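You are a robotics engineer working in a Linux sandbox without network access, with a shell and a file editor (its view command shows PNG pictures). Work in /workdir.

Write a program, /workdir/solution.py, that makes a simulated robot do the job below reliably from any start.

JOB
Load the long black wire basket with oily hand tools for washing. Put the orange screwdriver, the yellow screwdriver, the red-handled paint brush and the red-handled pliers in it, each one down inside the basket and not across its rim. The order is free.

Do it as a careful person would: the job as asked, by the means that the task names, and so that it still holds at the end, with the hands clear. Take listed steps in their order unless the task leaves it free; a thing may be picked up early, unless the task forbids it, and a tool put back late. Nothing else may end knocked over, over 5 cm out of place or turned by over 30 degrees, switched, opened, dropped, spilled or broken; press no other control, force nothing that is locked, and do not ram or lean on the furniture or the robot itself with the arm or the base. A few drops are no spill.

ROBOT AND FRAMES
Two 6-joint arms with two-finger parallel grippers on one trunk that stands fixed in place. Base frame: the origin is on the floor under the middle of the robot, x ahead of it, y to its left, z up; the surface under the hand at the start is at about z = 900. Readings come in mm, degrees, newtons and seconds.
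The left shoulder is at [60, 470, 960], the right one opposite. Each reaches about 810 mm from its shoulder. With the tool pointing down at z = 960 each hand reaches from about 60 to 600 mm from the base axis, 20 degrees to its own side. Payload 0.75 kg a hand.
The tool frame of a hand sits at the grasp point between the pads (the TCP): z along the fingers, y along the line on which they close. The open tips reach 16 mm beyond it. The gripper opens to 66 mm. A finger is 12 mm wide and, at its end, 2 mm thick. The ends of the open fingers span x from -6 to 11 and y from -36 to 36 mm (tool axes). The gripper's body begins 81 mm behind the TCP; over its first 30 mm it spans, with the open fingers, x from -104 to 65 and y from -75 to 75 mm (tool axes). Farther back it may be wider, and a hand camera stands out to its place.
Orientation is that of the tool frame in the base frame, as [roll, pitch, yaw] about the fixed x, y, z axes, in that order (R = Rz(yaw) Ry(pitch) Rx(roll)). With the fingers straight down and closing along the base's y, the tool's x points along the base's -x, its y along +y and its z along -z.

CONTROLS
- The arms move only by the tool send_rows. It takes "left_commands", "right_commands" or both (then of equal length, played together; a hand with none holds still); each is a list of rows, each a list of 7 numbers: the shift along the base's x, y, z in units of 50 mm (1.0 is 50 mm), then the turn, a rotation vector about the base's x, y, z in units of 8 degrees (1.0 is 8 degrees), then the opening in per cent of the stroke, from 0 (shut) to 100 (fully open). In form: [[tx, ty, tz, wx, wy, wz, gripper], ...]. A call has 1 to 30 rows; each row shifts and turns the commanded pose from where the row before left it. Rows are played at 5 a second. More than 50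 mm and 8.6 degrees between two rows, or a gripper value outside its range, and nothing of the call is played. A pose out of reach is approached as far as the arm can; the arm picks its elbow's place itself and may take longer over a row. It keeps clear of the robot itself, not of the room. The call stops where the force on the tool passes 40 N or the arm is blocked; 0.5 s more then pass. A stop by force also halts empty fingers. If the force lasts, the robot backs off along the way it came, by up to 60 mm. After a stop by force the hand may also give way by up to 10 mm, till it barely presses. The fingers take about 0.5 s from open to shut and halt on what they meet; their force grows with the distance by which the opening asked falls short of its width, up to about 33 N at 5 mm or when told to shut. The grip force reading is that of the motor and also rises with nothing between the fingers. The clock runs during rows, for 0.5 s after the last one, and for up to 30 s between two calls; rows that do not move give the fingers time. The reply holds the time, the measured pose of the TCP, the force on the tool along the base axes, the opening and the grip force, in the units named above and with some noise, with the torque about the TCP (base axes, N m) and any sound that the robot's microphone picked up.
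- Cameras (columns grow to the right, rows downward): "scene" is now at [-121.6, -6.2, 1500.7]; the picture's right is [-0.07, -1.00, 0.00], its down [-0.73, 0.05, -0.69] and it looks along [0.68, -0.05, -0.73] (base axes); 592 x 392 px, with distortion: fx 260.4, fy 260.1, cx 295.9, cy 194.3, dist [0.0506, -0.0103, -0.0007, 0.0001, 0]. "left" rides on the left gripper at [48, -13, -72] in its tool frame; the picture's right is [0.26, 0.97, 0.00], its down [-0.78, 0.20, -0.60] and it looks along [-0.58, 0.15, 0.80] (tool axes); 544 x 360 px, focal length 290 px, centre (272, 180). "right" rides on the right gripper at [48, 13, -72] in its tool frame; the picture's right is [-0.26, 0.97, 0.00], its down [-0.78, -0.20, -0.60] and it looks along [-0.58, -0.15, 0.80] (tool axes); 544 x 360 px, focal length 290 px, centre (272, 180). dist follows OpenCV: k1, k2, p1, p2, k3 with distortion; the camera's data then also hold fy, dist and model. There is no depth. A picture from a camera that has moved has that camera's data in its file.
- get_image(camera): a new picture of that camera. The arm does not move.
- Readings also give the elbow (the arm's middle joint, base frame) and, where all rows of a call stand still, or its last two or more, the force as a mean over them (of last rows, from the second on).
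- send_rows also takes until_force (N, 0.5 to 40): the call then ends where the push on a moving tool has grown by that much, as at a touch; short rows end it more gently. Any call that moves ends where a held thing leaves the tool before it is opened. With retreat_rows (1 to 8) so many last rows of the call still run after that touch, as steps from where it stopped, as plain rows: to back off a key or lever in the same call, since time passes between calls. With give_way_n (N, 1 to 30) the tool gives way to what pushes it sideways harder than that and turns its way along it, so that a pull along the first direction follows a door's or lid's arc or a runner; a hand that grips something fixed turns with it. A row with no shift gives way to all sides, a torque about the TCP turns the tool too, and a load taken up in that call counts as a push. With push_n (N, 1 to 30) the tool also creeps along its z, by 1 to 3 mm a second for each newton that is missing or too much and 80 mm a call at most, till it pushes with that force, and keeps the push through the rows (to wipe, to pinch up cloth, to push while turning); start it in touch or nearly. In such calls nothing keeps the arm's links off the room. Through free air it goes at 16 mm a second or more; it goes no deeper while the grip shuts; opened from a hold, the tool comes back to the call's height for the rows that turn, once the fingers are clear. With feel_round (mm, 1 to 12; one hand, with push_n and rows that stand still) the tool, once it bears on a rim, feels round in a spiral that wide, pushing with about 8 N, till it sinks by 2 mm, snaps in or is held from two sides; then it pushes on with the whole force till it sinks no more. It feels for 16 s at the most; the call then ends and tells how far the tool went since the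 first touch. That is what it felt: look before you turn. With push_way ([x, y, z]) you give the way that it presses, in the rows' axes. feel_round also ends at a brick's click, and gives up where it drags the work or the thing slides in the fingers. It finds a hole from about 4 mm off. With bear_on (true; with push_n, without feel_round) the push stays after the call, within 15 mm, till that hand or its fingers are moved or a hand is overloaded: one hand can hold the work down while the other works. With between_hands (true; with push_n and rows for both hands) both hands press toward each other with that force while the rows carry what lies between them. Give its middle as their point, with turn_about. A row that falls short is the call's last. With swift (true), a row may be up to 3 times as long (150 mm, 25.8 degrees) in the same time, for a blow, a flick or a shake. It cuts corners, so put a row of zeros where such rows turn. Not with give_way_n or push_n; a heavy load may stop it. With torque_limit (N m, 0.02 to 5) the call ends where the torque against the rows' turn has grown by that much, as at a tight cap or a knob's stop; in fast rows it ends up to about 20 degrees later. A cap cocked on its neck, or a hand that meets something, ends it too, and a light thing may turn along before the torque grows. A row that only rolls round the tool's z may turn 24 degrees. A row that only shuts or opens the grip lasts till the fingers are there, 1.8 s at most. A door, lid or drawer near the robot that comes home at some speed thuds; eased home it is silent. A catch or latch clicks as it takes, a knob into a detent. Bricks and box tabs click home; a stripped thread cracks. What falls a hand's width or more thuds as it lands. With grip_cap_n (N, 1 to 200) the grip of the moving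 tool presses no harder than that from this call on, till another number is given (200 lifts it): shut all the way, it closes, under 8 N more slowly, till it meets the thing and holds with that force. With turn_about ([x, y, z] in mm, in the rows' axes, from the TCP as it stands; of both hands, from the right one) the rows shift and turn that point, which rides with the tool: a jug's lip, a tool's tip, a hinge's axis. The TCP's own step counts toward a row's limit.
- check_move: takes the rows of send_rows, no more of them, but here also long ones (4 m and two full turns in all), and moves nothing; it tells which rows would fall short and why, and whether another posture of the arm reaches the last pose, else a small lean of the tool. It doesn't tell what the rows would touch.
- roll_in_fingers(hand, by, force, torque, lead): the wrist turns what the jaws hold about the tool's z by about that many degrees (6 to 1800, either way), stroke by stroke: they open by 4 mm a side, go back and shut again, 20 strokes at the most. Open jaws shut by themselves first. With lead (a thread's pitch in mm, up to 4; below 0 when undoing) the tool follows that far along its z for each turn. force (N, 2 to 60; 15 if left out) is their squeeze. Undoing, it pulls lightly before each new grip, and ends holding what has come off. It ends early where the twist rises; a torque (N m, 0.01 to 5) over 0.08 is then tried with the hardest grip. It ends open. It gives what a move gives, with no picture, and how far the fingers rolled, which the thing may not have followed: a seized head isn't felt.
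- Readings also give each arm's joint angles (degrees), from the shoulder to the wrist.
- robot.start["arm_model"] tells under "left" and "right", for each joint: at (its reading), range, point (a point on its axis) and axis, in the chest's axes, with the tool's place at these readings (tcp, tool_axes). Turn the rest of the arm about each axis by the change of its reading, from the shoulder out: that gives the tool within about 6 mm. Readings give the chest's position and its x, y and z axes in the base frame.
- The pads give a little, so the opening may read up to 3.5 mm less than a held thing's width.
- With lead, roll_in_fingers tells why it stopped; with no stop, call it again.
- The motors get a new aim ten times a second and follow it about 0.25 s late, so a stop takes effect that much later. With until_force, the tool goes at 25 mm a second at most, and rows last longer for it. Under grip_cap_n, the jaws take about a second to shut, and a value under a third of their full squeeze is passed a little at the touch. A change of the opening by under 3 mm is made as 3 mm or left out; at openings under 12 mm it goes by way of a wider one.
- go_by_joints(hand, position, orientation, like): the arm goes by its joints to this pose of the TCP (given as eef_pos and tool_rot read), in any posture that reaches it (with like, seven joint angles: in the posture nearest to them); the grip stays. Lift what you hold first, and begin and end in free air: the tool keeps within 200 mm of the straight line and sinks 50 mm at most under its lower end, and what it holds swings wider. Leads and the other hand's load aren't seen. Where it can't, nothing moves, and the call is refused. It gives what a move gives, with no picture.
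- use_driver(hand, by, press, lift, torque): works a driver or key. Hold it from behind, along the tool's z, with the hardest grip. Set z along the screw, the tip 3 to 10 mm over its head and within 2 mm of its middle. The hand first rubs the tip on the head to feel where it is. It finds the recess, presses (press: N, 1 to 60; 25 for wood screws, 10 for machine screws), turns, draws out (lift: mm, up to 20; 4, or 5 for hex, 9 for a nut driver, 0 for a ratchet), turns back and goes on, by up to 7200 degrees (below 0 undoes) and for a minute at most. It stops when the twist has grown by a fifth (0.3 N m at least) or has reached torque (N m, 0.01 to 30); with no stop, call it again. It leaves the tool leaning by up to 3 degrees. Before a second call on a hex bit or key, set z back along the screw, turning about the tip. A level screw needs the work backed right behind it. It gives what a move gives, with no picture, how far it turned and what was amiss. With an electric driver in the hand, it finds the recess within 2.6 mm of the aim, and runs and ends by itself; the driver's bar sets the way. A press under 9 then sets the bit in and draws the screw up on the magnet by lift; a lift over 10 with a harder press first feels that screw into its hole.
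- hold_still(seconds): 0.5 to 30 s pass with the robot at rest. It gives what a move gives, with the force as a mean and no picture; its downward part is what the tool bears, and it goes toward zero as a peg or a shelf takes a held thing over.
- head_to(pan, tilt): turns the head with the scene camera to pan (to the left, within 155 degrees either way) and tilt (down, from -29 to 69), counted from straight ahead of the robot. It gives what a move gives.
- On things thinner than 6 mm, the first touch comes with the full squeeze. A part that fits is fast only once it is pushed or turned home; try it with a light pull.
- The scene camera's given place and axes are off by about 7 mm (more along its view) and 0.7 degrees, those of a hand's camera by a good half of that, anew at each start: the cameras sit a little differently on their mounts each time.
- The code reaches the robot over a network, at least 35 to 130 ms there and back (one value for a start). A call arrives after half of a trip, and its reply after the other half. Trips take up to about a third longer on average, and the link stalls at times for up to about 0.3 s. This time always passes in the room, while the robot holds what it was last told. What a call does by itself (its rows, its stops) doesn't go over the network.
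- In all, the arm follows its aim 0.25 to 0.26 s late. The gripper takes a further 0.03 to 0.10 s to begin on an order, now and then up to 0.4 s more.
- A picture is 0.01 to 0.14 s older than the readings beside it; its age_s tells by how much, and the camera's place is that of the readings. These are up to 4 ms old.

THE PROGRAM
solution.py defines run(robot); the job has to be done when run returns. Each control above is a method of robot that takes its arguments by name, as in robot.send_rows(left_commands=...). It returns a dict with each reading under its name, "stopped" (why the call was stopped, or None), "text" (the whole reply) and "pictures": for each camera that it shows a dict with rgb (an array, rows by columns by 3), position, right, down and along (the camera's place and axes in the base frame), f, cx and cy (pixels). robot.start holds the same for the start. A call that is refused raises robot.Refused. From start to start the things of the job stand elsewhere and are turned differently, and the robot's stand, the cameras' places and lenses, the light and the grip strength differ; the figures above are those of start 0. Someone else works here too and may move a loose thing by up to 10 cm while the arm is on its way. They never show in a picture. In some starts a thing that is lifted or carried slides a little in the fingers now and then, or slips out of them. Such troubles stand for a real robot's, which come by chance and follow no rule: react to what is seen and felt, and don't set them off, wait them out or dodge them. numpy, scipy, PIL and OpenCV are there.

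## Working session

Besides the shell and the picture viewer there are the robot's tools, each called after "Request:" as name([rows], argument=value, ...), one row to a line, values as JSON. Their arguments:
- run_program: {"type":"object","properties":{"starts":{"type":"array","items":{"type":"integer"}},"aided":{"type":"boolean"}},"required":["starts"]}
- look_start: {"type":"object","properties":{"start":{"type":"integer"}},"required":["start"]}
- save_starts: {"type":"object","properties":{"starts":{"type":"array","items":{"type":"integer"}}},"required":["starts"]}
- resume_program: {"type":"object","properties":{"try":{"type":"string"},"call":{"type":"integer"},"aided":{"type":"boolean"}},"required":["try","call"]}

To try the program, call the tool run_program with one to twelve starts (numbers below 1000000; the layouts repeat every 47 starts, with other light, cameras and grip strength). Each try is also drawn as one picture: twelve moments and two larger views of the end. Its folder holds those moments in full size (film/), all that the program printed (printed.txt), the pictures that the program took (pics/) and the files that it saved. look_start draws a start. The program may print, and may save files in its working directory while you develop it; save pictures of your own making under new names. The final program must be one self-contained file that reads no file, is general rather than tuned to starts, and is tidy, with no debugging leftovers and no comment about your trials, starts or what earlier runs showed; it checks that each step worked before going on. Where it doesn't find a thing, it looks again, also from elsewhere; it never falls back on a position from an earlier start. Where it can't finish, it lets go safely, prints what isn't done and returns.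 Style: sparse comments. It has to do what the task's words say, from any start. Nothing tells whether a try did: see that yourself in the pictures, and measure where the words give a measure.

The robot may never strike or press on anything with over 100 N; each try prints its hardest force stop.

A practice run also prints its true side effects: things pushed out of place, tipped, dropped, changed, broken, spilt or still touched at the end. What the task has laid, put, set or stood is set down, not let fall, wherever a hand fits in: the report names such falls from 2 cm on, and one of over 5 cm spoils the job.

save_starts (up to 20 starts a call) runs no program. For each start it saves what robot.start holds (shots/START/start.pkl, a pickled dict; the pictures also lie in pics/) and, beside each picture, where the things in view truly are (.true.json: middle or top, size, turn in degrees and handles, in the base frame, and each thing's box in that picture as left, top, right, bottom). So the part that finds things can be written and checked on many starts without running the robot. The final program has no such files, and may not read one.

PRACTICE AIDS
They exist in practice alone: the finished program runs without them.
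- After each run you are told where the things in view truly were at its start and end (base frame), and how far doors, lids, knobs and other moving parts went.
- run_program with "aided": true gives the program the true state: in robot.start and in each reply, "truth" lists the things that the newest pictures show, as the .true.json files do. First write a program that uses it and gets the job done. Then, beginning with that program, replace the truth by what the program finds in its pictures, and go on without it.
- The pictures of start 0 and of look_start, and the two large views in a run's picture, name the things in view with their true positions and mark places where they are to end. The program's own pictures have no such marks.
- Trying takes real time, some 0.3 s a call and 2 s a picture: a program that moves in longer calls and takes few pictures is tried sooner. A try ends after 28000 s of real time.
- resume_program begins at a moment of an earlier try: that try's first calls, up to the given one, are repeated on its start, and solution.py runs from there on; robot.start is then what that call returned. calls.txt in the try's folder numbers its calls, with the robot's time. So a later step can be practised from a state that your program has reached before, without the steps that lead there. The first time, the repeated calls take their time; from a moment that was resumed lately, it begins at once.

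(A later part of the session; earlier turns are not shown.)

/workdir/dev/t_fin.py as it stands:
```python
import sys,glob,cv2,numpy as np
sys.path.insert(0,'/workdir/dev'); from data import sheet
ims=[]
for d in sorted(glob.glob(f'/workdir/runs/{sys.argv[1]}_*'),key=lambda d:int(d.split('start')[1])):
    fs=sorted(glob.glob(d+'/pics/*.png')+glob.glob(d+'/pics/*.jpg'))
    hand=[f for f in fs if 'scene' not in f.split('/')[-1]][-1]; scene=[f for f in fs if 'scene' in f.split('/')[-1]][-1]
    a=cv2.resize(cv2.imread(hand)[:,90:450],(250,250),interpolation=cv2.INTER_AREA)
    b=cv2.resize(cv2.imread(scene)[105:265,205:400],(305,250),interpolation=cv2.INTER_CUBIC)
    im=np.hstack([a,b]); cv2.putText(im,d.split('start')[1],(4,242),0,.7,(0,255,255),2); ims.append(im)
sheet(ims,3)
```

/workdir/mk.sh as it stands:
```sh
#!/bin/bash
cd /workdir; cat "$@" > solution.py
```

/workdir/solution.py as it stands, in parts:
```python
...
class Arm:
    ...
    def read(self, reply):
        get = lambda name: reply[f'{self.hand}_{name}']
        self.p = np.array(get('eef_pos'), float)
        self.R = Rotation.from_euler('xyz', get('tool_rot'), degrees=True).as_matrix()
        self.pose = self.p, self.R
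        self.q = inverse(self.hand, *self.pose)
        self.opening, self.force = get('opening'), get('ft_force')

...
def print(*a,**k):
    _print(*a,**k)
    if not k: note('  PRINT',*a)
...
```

View /workdir/pics/z.png

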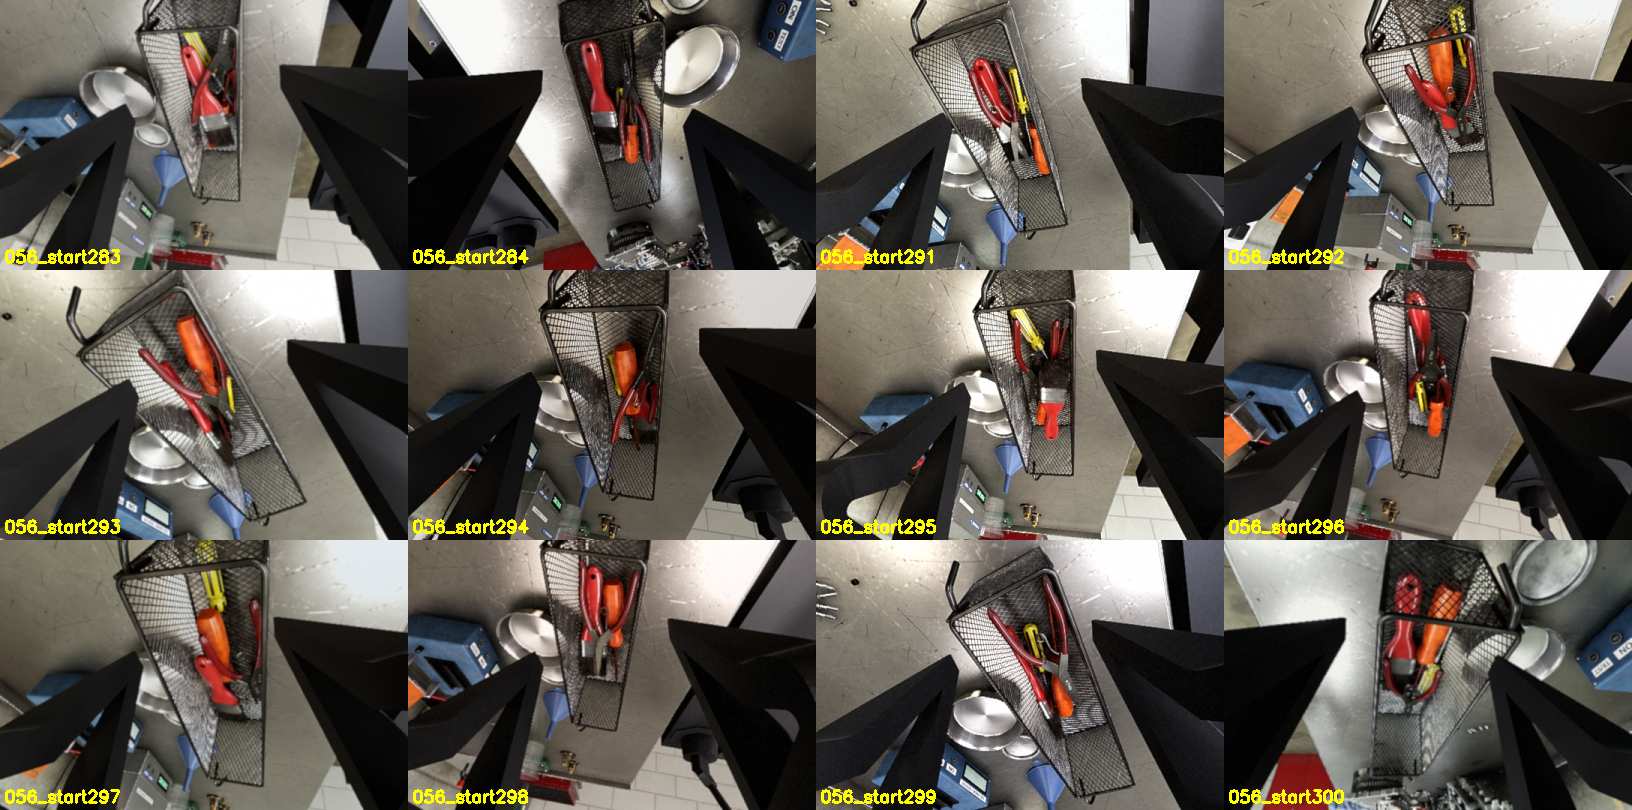

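```bash
cd /workdir; ./mk.sh src/*.py; cp solution.py dev/final_v3.py; python3 - <<'E'
import ast,builtins,re
s=open('solution.py').read(); t=ast.parse(s)
defined={n.name for n in ast.walk(t) if isinstance(n,(ast.FunctionDef,ast.ClassDef))}
stored={n.id for n in ast.walk(t) if isinstance(n,ast.Name) and isinstance(n.ctx,ast.Store)}|{a.arg for n in ast.walk(t) if isinstance(n,ast.arguments) for a in n.args}
stored|={(a.asname or a.name) for n in ast.walk(t) if isinstance(n,(ast.Import,ast.ImportFrom)) for a in n.names}|{n.name for n in ast.walk(t) if isinstance(n,ast.ExceptHandler)}
loaded={n.id for n in ast.walk(t) if isinstance(n,ast.Name) and isinstance(n.ctx,ast.Load)}
attrs={n.attr for n in ast.walk(t) if isinstance(n,ast.Attribute)}
print('undefined',loaded-defined-stored-set(dir(builtins)))
print('unused defs',defined-loaded-attrs,'unused names',stored-loaded-attrs)
print(len(s.split('\n')),'lines; longest',max(map(len,s.split('\n'))))
E
grep -n "open(\|truth\|pickle\|print(\|imwrite\|sleep" solution.py; grep -n "#" solution.py | grep -v "^[0-9]*:# ---" | sed 's/^\([0-9]*\):.*#/\1 #/' | cut -c1-120; md5sum solution.py
```

```text
undefined {'profile'}
unused defs {'__init__', '__post_init__', '__eq__', '__hash__'} unused names {None, '_'}
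1625 lines; longest 132
1595:                print(f'{tool.name}: {error}')
1622:        print(f'Stopped: {trouble}')
1624:    print('Not down in the basket: ' + ', '.join(missing) if missing else 'All four tools are in the basket.')
11 # Lengths are in mm, angles in degrees, places in the base frame.
13 # the hand and its load cross the bench above this height
78 # for planning
79 # no command goes beyond these
151 # turning forward, backward
260 # the fingertips have pressed on the bench, and the hand has given way
280 # the arm is stiffer close in
299 # Outline of one finger as its hand camera sees it, in tool axes; y counts from the pad.
317 # the pose of the hand that carries the camera
453 # of its axis over the bench
455 # best first: x, y, direction and width of the part to take, and whether the tool can be carried by it
456 # the most that the fingers may lean across the handle and still hold it firmly
457 # x of its centre of mass
458 # how far it may roll between the fingers
459 # how much better a new pose in the hand has to fit than the old one
460 # how much wider than the handle the fingers open to take it
503 # the ferrule's border shows on the top face
514 # the short screwdriver first: on top of the others it could tip up on its end
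521 # share of the handle's outline that is in view
522 # how well that part of it follows a colour edge
526 # of what it lies on
714 # to the middle of its wires
944 # how much wider than the handle the fingers open to let it go
957 # if not, it only serves to shift the tool on the bench
996 # the upper finger would pass over it
1059 # a slanting way in could shove those
1073 # with its weight over its foot it may stay standing
1185 # how far a hand may be from where it reads: shift and turn
1196 # of places in the scene picture from the same places as the hands find them
1197 # of each hand over the basket: shift and turn from where it reads to where it is
1198 # by which each hand's camera may misjudge the height of a tool
1199 # leads from the scene picture where a hand's camera found nothing
1200 # area of each tool's colour inside the basket when that tool was lifted
1231 # Looking
1352 # Taking a tool
1441 # Putting it down
1541 # The whole of it
41bf4ab7d9e46c94ac119f957505cb8c  solution.py
```

Request:
run_program(starts=[301,302,303,304,305,306,307,308])

```text
start 301: the program ran to its end; ended at 456 s after 301 calls; force stops 0; side effects: none; picture: runs/057_start301/film.png
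truly, at the start (base frame, mm): orange screwdriver middle [360.0, -99.0, 920.0], turned -90.0 degrees; mesh basket top [475.0, -124.0, 905.0], turned 86.0 degrees; yellow screwdriver middle [356.0, -427.0, 913.0], turned -99.0 degrees; paint brush middle [427.0, 281.0, 908.0], turned 64.0 degrees; ring pliers middle [536.0, -484.0, 906.0], turned 20.0 degrees; mesh basket middle [475.0, -124.0, 972.0], turned 86.0 degrees
truly, at the end (base frame, mm): orange screwdriver middle [462.0, -76.0, 917.0], turned -102.0 degrees; mesh basket top [475.0, -124.0, 905.0], turned 86.0 degrees; yellow screwdriver middle [488.0, -157.0, 915.0], turned -103.0 degrees; paint brush middle [473.0, -68.0, 939.0], turned -99.0 degrees; ring pliers middle [490.0, -112.0, 942.0], turned -170.0 degrees; shift solenoid middle [522.0, -710.0, 1011.0], turned -158.0 degrees; hex key middle [454.0, -484.0, 902.0], turned -175.0 degrees; shift solenoid middle [536.0, -742.0, 1011.0], turned -158.0 degrees; clutch drum middle [471.0, -809.0, 940.0], turned -90.0 degrees; valve body middle [504.0, -825.0, 1010.0], turned -158.0 degrees; shift solenoid middle [546.0, -770.0, 1011.0], turned -158.0 degrees
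truly, parts that move: pliers handle turns from 0 (shut) to 24 (open) degrees: -0 at the start, -0 to 3.8 on the way, 3.8 at the end; bath start key slides from 0 (shut) to 2 (open) mm: -0 at the start, -0 to -0 on the way, -0 at the end; bath heat key slides from 0 (shut) to 2 (open) mm: -0 at the start, -0 to -0 on the way, -0 at the end; pump hub bush slides from 0 (shut) to 15 (open) mm: 0 at the start, 0 to 0 on the way, 0 at the end; tester on key slides from 0 (shut) to 2 (open) mm: -0 at the start, -0 to -0 on the way, -0 at the end; test key slides from 0 (shut) to 2 (open) mm: -0 at the start, -0 to -0 on the way, -0 at the end
All four tools are in the basket.

start 302: the program ran to its end; ended at 384 s after 271 calls; force stops 1, the hardest at 40 N; side effects: none; picture: runs/057_start302/film.png
truly, at the start (base frame, mm): orange screwdriver middle [281.0, -73.0, 920.0], turned -91.0 degrees; yellow screwdriver middle [293.0, -424.0, 913.0], turned -53.0 degrees; paint brush middle [397.0, 263.0, 908.0], turned -65.0 degrees; ring pliers middle [540.0, -539.0, 906.0], turned -102.0 degrees; hex key middle [404.0, -484.0, 902.0], turned -175.0 degrees; shift solenoid middle [472.0, -710.0, 1011.0], turned -158.0 degrees; pliers handle middle [518.0, -584.0, 906.0], turned to -0.0 degrees (shut 0.0, open 24.0); shift solenoid middle [486.0, -742.0, 1011.0], turned -158.0 degrees; shift solenoid middle [496.0, -770.0, 1011.0], turned -158.0 degrees; spacer sleeve middle [609.0, -373.0, 903.0], turned -90.0 degrees; shift solenoid middle [506.0, -801.0, 1011.0], turned -158.0 degrees; mesh basket middle [445.0, -130.0, 972.0], turned -90.0 degrees; clutch drum middle [421.0, -809.0, 940.0], turned -90.0 degrees; valve body middle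 [454.0, -825.0, 1010.0], turned -158.0 degrees; pump hub bush middle [600.0, 690.0, 945.0], slid to 0.0 (shut 0.0, open 15.0); valve body bolt middle [651.0, -390.0, 904.0], turned 131.0 degrees
truly, at the end (base frame, mm): orange screwdriver middle [411.0, -136.0, 915.0], turned 94.0 degrees; yellow screwdriver middle [487.0, -137.0, 914.0], turned 85.0 degrees; paint brush middle [458.0, -63.0, 923.0], turned -84.0 degrees; ring pliers middle [463.0, -180.0, 933.0], turned 164.0 degrees; shift solenoid middle [472.0, -710.0, 1011.0], turned -158.0 degrees; hex key middle [404.0, -484.0, 902.0], turned -175.0 degrees; shift solenoid middle [486.0, -742.0, 1011.0], turned -158.0 degrees; shift solenoid middle [496.0, -770.0, 1011.0], turned -158.0 degrees; clutch drum middle [421.0, -809.0, 940.0], turned -90.0 degrees; valve body middle [454.0, -825.0, 1010.0], turned -158.0 degrees; shift solenoid middle [506.0, -801.0, 1011.0], turned -158.0 degrees; shift solenoid middle [518.0, -832.0, 1011.0], turned -158.0 degrees
truly, parts that move: pliers handle turns from 0 (shut) to 24 (open) degrees: -0 at the start, -0 to 9.5 on the way, 9.5 at the end; pump hub bush slides from 0 (shut) to 15 (open) mm: 0 at the start, 0 to 0 on the way, 0 at the end; test key slides from 0 (shut) to 2 (open) mm: -0 at the start, -0 to -0 on the way, -0 at the end; tester on key slides from 0 (shut) to 2 (open) mm: -0 at the start, -0 to -0 on the way, -0 at the end; sun gear bush slides from 0 (shut) to 15 (open) mm: 0 at the start, 0 to 0 on the way, 0 at the end
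All four tools are in the basket.

start 303: the program ran to its end; ended at 420 s after 287 calls; force stops 0; side effects: none; picture: runs/057_start303/film.png
truly, at the start (base frame, mm): orange screwdriver middle [298.0, -24.0, 920.0], turned 76.0 degrees; mesh basket top [445.0, -80.0, 905.0], turned -90.0 degrees; yellow screwdriver middle [301.0, -352.0, 913.0], turned 90.0 degrees; paint brush middle [393.0, 244.0, 908.0], turned -163.0 degrees; ring pliers middle [633.0, -513.0, 906.0], turned 8.0 degrees; mesh basket middle [445.0, -80.0, 972.0], turned -90.0 degrees; hex key middle [404.0, -434.0, 902.0], turned -175.0 degrees; funnel middle [580.0, 240.0, 962.0], turned -90.0 degrees
truly, at the end (base frame, mm): orange screwdriver middle [419.0, -126.0, 917.0], turned 93.0 degrees; mesh basket top [444.0, -80.0, 905.0], turned -90.0 degrees; yellow screwdriver middle [442.0, -78.0, 915.0], turned 98.0 degrees; paint brush middle [423.0, -40.0, 925.0], turned 84.0 degrees; ring pliers middle [471.0, -58.0, 918.0], turned -179.0 degrees; shift solenoid middle [472.0, -660.0, 1011.0], turned -158.0 degrees; shift solenoid middle [486.0, -692.0, 1011.0], turned -158.0 degrees; valve body middle [454.0, -775.0, 1010.0], turned -158.0 degrees; shift solenoid middle [496.0, -720.0, 1011.0], turned -158.0 degrees; clutch drum middle [421.0, -759.0, 940.0], turned -90.0 degrees; hex key middle [404.0, -434.0, 902.0], turned -175.0 degrees; shift solenoid middle [506.0, -751.0, 1011.0], turned -158.0 degrees; shift solenoid middle [518.0, -782.0, 1011.0], turned -158.0 degrees
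truly, parts that move: pliers handle turns from 0 (shut) to 24 (open) degrees: -0 at the start, -0 to 2.7 on the way, 2.7 at the end; tester on key slides from 0 (shut) to 2 (open) mm: -0 at the start, -0 to -0 on the way, -0 at the end; test key slides from 0 (shut) to 2 (open) mm: -0 at the start, -0 to -0 on the way, -0 at the end; bath heat key slides from 0 (shut) to 2 (open) mm: -0 at the start, -0 to -0 on the way, -0 at the end; bath start key slides from 0 (shut) to 2 (open) mm: -0 at the start, -0 to -0 on the way, -0 at the end; pump hub bush slides from 0 (shut) to 15 (open) mm: 0 at the start, 0 to 0 on the way, 0 at the end
paint brush: it is no longer under the hand
All four tools are in the basket.

start 304: the program ran to its end; ended at 425 s after 276 calls; force stops 0; side effects: none; picture: runs/057_start304/film.png
truly, at the start (base frame, mm): orange screwdriver middle [289.0, -61.0, 920.0], turned -109.0 degrees; mesh basket top [445.0, -80.0, 905.0], turned -90.0 degrees; yellow screwdriver middle [273.0, -344.0, 913.0], turned -107.0 degrees; paint brush middle [368.0, 255.0, 908.0], turned 40.0 degrees; ring pliers middle [575.0, -349.0, 906.0], turned 180.0 degrees; hex key middle [404.0, -434.0, 902.0], turned -175.0 degrees; shift solenoid middle [472.0, -660.0, 1011.0], turned -158.0 degrees; shift solenoid middle [486.0, -692.0, 1011.0], turned -158.0 degrees; shift solenoid middle [496.0, -720.0, 1011.0], turned -158.0 degrees; pliers handle middle [527.0, -336.0, 906.0], turned to -0.0 degrees (shut 0.0, open 24.0); shift solenoid middle [506.0, -751.0, 1011.0], turned -158.0 degrees; valve body middle [454.0, -775.0, 1010.0], turned -158.0 degrees; clutch drum middle [421.0, -759.0, 940.0], turned -90.0 degrees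; shift solenoid middle [518.0, -782.0, 1011.0], turned -158.0 degrees; funnel middle [580.0, 240.0, 962.0], turned -90.0 degrees; spacer sleeve middle [609.0, -323.0, 903.0], turned -90.0 degrees
truly, at the end (base frame, mm): orange screwdriver middle [459.0, -129.0, 924.0], turned 75.0 degrees; mesh basket top [444.0, -80.0, 905.0], turned -90.0 degrees; yellow screwdriver middle [452.0, -63.0, 915.0], turned 74.0 degrees; paint brush middle [454.0, -38.0, 924.0], turned 104.0 degrees; ring pliers middle [416.0, -98.0, 920.0], turned -1.0 degrees; shift solenoid middle [472.0, -660.0, 1011.0], turned -158.0 degrees; shift solenoid middle [486.0, -692.0, 1011.0], turned -158.0 degrees; valve body middle [454.0, -775.0, 1010.0], turned -158.0 degrees; shift solenoid middle [496.0, -720.0, 1011.0], turned -158.0 degrees; clutch drum middle [421.0, -759.0, 940.0], turned -90.0 degrees; hex key middle [404.0, -434.0, 902.0], turned -175.0 degrees; shift solenoid middle [506.0, -751.0, 1011.0], turned -158.0 degrees; shift solenoid middle [518.0, -782.0, 1011.0], turned -158.0 degrees
truly, parts that move: pliers handle turns from 0 (shut) to 24 (open) degrees: -0 at the start, -0 to 3.5 on the way, 3.5 at the end; test key slides from 0 (shut) to 2 (open) mm: -0 at the start, -0 to -0 on the way, -0 at the end; tester on key slides from 0 (shut) to 2 (open) mm: -0 at the start, -0 to -0 on the way, -0 at the end; pump hub bush slides from 0 (shut) to 15 (open) mm: 0 at the start, 0 to 0 on the way, 0 at the end
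All four tools are in the basket.

start 305: the program ran to its end; ended at 422 s after 295 calls; force stops 0; side effects: none; picture: runs/057_start305/film.png
truly, at the start (base frame, mm): orange screwdriver middle [313.0, -87.0, 920.0], turned 86.0 degrees; yellow screwdriver middle [350.0, -427.0, 913.0], turned -88.0 degrees; paint brush middle [294.0, 283.0, 908.0], turned -119.0 degrees; ring pliers middle [590.0, -532.0, 906.0], turned 117.0 degrees; mesh basket middle [445.0, -130.0, 972.0], turned -90.0 degrees; hex key middle [404.0, -484.0, 902.0], turned -175.0 degrees; pump hub bush middle [600.0, 690.0, 945.0], slid to 0.0 (shut 0.0, open 15.0); pump hub middle [600.0, 690.0, 920.0], turned -90.0 degrees
truly, at the end (base frame, mm): orange screwdriver middle [472.0, -146.0, 915.0], turned 86.0 degrees; yellow screwdriver middle [448.0, -108.0, 912.0], turned 70.0 degrees; paint brush middle [461.0, -61.0, 924.0], turned -99.0 degrees; ring pliers middle [421.0, -115.0, 933.0], turned -2.0 degrees; shift solenoid middle [472.0, -710.0, 1011.0], turned -158.0 degrees; hex key middle [404.0, -484.0, 902.0], turned -175.0 degrees; shift solenoid middle [486.0, -742.0, 1011.0], turned -158.0 degrees; shift solenoid middle [496.0, -770.0, 1011.0], turned -158.0 degrees; clutch drum middle [421.0, -809.0, 940.0], turned -90.0 degrees; valve body middle [454.0, -825.0, 1010.0], turned -158.0 degrees; shift solenoid middle [506.0, -801.0, 1011.0], turned -158.0 degrees; shift solenoid middle [518.0, -832.0, 1011.0], turned -158.0 degrees
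truly, parts that move: pump hub bush slides from 0 (shut) to 15 (open) mm: 0 at the start, 0 to 0 on the way, 0 at the end; pliers handle turns from 0 (shut) to 24 (open) degrees: -0 at the start, -0 to 3.6 on the way, 3.6 at the end; tester on key slides from 0 (shut) to 2 (open) mm: -0 at the start, -0 to -0 on the way, -0 at the end; test key slides from 0 (shut) to 2 (open) mm: -0 at the start, -0 to -0 on the way, -0 at the end; bath start key slides from 0 (shut) to 2 (open) mm: -0 at the start, -0 to -0 on the way, -0 at the end; bath heat key slides from 0 (shut) to 2 (open) mm: -0 at the start, -0 to -0 on the way, -0 at the end; sun gear bush slides from 0 (shut) to 15 (open) mm: 0 at the start, 0 to 0 on the way, 0 at the end
All four tools are in the basket.

start 306: the program ran to its end; ended at 492 s after 308 calls; force stops 0; side effects: none; picture: runs/057_start306/film.png
truly, at the start (base frame, mm): orange screwdriver middle [349.0, 19.0, 920.0], turned 87.0 degrees; mesh basket top [495.0, -30.0, 905.0], turned -90.0 degrees; yellow screwdriver middle [382.0, -316.0, 913.0], turned 87.0 degrees; paint brush middle [374.0, 288.0, 908.0], turned -151.0 degrees; ring pliers middle [663.0, -451.0, 906.0], turned -154.0 degrees; shift solenoid middle [522.0, -610.0, 1011.0], turned -158.0 degrees; hex key middle [454.0, -384.0, 902.0], turned -175.0 degrees; shift solenoid middle [536.0, -642.0, 1011.0], turned -158.0 degrees; shift solenoid middle [546.0, -670.0, 1011.0], turned -158.0 degrees; clutch drum middle [471.0, -709.0, 940.0], turned -90.0 degrees; valve body middle [504.0, -725.0, 1010.0], turned -158.0 degrees; pliers handle middle [614.0, -460.0, 906.0], turned to -0.0 degrees (shut 0.0, open 24.0); funnel middle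 [630.0, 290.0, 962.0], turned -90.0 degrees
truly, at the end (base frame, mm): orange screwdriver middle [489.0, -75.0, 919.0], turned 101.0 degrees; mesh basket top [496.0, -30.0, 905.0], turned -90.0 degrees; yellow screwdriver middle [460.0, -80.0, 914.0], turned 93.0 degrees; paint brush middle [518.0, -28.0, 912.0], turned 96.0 degrees; ring pliers middle [494.0, -38.0, 927.0], turned -20.0 degrees; shift solenoid middle [522.0, -610.0, 1011.0], turned -158.0 degrees; valve body middle [504.0, -725.0, 1010.0], turned -158.0 degrees; clutch drum middle [471.0, -709.0, 940.0], turned -90.0 degrees; shift solenoid middle [536.0, -642.0, 1011.0], turned -158.0 degrees; shift solenoid middle [546.0, -670.0, 1011.0], turned -158.0 degrees; shift solenoid middle [556.0, -701.0, 1011.0], turned -158.0 degrees; shift solenoid middle [568.0, -732.0, 1011.0], turned -158.0 degrees
truly, parts that move: pliers handle turns from 0 (shut) to 24 (open) degrees: -0 at the start, -0 to 4.6 on the way, 4.6 at the end; tester on key slides from 0 (shut) to 2 (open) mm: -0 at the start, -0 to -0 on the way, -0 at the end; test key slides from 0 (shut) to 2 (open) mm: -0 at the start, -0 to -0 on the way, -0 at the end
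All four tools are in the basket.

start 307: the program ran to its end; ended at 417 s after 290 calls; force stops 0; side effects: none; picture: runs/057_start307/film.png
truly, at the start (base frame, mm): orange screwdriver middle [360.0, -49.0, 920.0], turned -90.0 degrees; mesh basket top [453.0, 33.0, 905.0], turned -88.0 degrees; yellow screwdriver middle [377.0, -323.0, 913.0], turned 160.0 degrees; paint brush middle [326.0, 262.0, 908.0], turned -90.0 degrees; ring pliers middle [546.0, -530.0, 906.0], turned -58.0 degrees; hex key middle [454.0, -434.0, 902.0], turned -175.0 degrees; shift solenoid middle [522.0, -660.0, 1011.0], turned -158.0 degrees; shift solenoid middle [536.0, -692.0, 1011.0], turned -158.0 degrees; pliers handle middle [560.0, -578.0, 906.0], turned to -0.0 degrees (shut 0.0, open 24.0); shift solenoid middle [546.0, -720.0, 1011.0], turned -158.0 degrees; clutch drum middle [471.0, -759.0, 940.0], turned -90.0 degrees; valve body middle [504.0, -775.0, 1010.0], turned -158.0 degrees; shift solenoid middle [556.0, -751.0, 1011.0], turned -158.0 degrees; shift solenoid middle [568.0, -782.0, 1011.0], turned -158.0 degrees
truly, at the end (base frame, mm): orange screwdriver middle [453.0, 20.0, 921.0], turned 83.0 degrees; mesh basket top [453.0, 33.0, 905.0], turned -88.0 degrees; yellow screwdriver middle [497.0, -2.0, 911.0], turned 87.0 degrees; paint brush middle [428.0, 88.0, 924.0], turned -88.0 degrees; ring pliers middle [481.0, 31.0, 931.0], turned 175.0 degrees; shift solenoid middle [522.0, -660.0, 1011.0], turned -158.0 degrees; shift solenoid middle [536.0, -692.0, 1011.0], turned -158.0 degrees; clutch drum middle [471.0, -759.0, 940.0], turned -90.0 degrees; valve body middle [504.0, -775.0, 1010.0], turned -158.0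 degrees; hex key middle [454.0, -434.0, 902.0], turned -175.0 degrees; shift solenoid middle [546.0, -720.0, 1011.0], turned -158.0 degrees; shift solenoid middle [556.0, -751.0, 1011.0], turned -158.0 degrees
truly, parts that move: pliers handle turns from 0 (shut) to 24 (open) degrees: -0 at the start, -0 to 9.3 on the way, 2 at the end; test key slides from 0 (shut) to 2 (open) mm: -0 at the start, -0 to -0 on the way, -0 at the end; tester on key slides from 0 (shut) to 2 (open) mm: -0 at the start, -0 to -0 on the way, -0 at the end; bath start key slides from 0 (shut) to 2 (open) mm: -0 at the start, -0 to -0 on the way, -0 at the end
All four tools are in the basket.

start 308: the program ran to its end; ended at 417 s after 280 calls; force stops 0; side effects: none; picture: runs/057_start308/film.png
truly, at the start (base frame, mm): orange screwdriver middle [290.0, -40.0, 920.0], turned 100.0 degrees; mesh basket top [436.0, -129.0, 905.0], turned -90.0 degrees; yellow screwdriver middle [280.0, -350.0, 913.0], turned 107.0 degrees; paint brush middle [315.0, 283.0, 908.0], turned 107.0 degrees; ring pliers middle [595.0, -458.0, 906.0], turned -86.0 degrees; mesh basket middle [436.0, -129.0, 972.0], turned -90.0 degrees; hex key middle [404.0, -434.0, 902.0], turned -175.0 degrees; funnel middle [580.0, 240.0, 962.0], turned -90.0 degrees
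truly, at the end (base frame, mm): orange screwdriver middle [456.0, -105.0, 920.0], turned 94.0 degrees; yellow screwdriver middle [429.0, -116.0, 917.0], turned 90.0 degrees; paint brush middle [445.0, -80.0, 936.0], turned 82.0 degrees; ring pliers middle [464.0, -170.0, 956.0], turned -11.0 degrees; shift solenoid middle [472.0, -660.0, 1011.0], turned -158.0 degrees; shift solenoid middle [486.0, -692.0, 1011.0], turned -158.0 degrees; valve body middle [454.0, -775.0, 1010.0], turned -158.0 degrees; shift solenoid middle [496.0, -720.0, 1011.0], turned -158.0 degrees; clutch drum middle [421.0, -759.0, 940.0], turned -90.0 degrees; hex key middle [404.0, -434.0, 902.0], turned -175.0 degrees; shift solenoid middle [506.0, -751.0, 1011.0], turned -158.0 degrees; shift solenoid middle [518.0, -782.0, 1011.0], turned -158.0 degrees; shift solenoid middle [536.0, -839.0, 1011.0], turned -158.0 degrees
truly, parts that move: pliers handle turns from 0 (shut) to 24 (open) degrees: -0 at the start, -0 to 11.6 on the way, 11.6 at the end; bath heat key slides from 0 (shut) to 2 (open) mm: -0 at the start, -0 to -0 on the way, -0 at the end; bath start key slides from 0 (shut) to 2 (open) mm: -0 at the start, -0 to -0 on the way, -0 at the end; pump hub bush slides from 0 (shut) to 15 (open) mm: 0 at the start, 0 to 0 on the way, 0 at the end; test key slides from 0 (shut) to 2 (open) mm: -0 at the start, -0 to -0 on the way, -0 at the end; tester on key slides from 0 (shut) to 2 (open) mm: -0 at the start, -0 to -0 on the way, -0 at the end
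All four tools are in the basket.
```

```bash
cd /workdir && md5sum solution.py dev/final_v3.py && wc -l solution.py && python3 dev/t_fin.py 057
```

```text
41bf4ab7d9e46c94ac119f957505cb8c  solution.py
41bf4ab7d9e46c94ac119f957505cb8c  dev/final_v3.py
1624 solution.py
```

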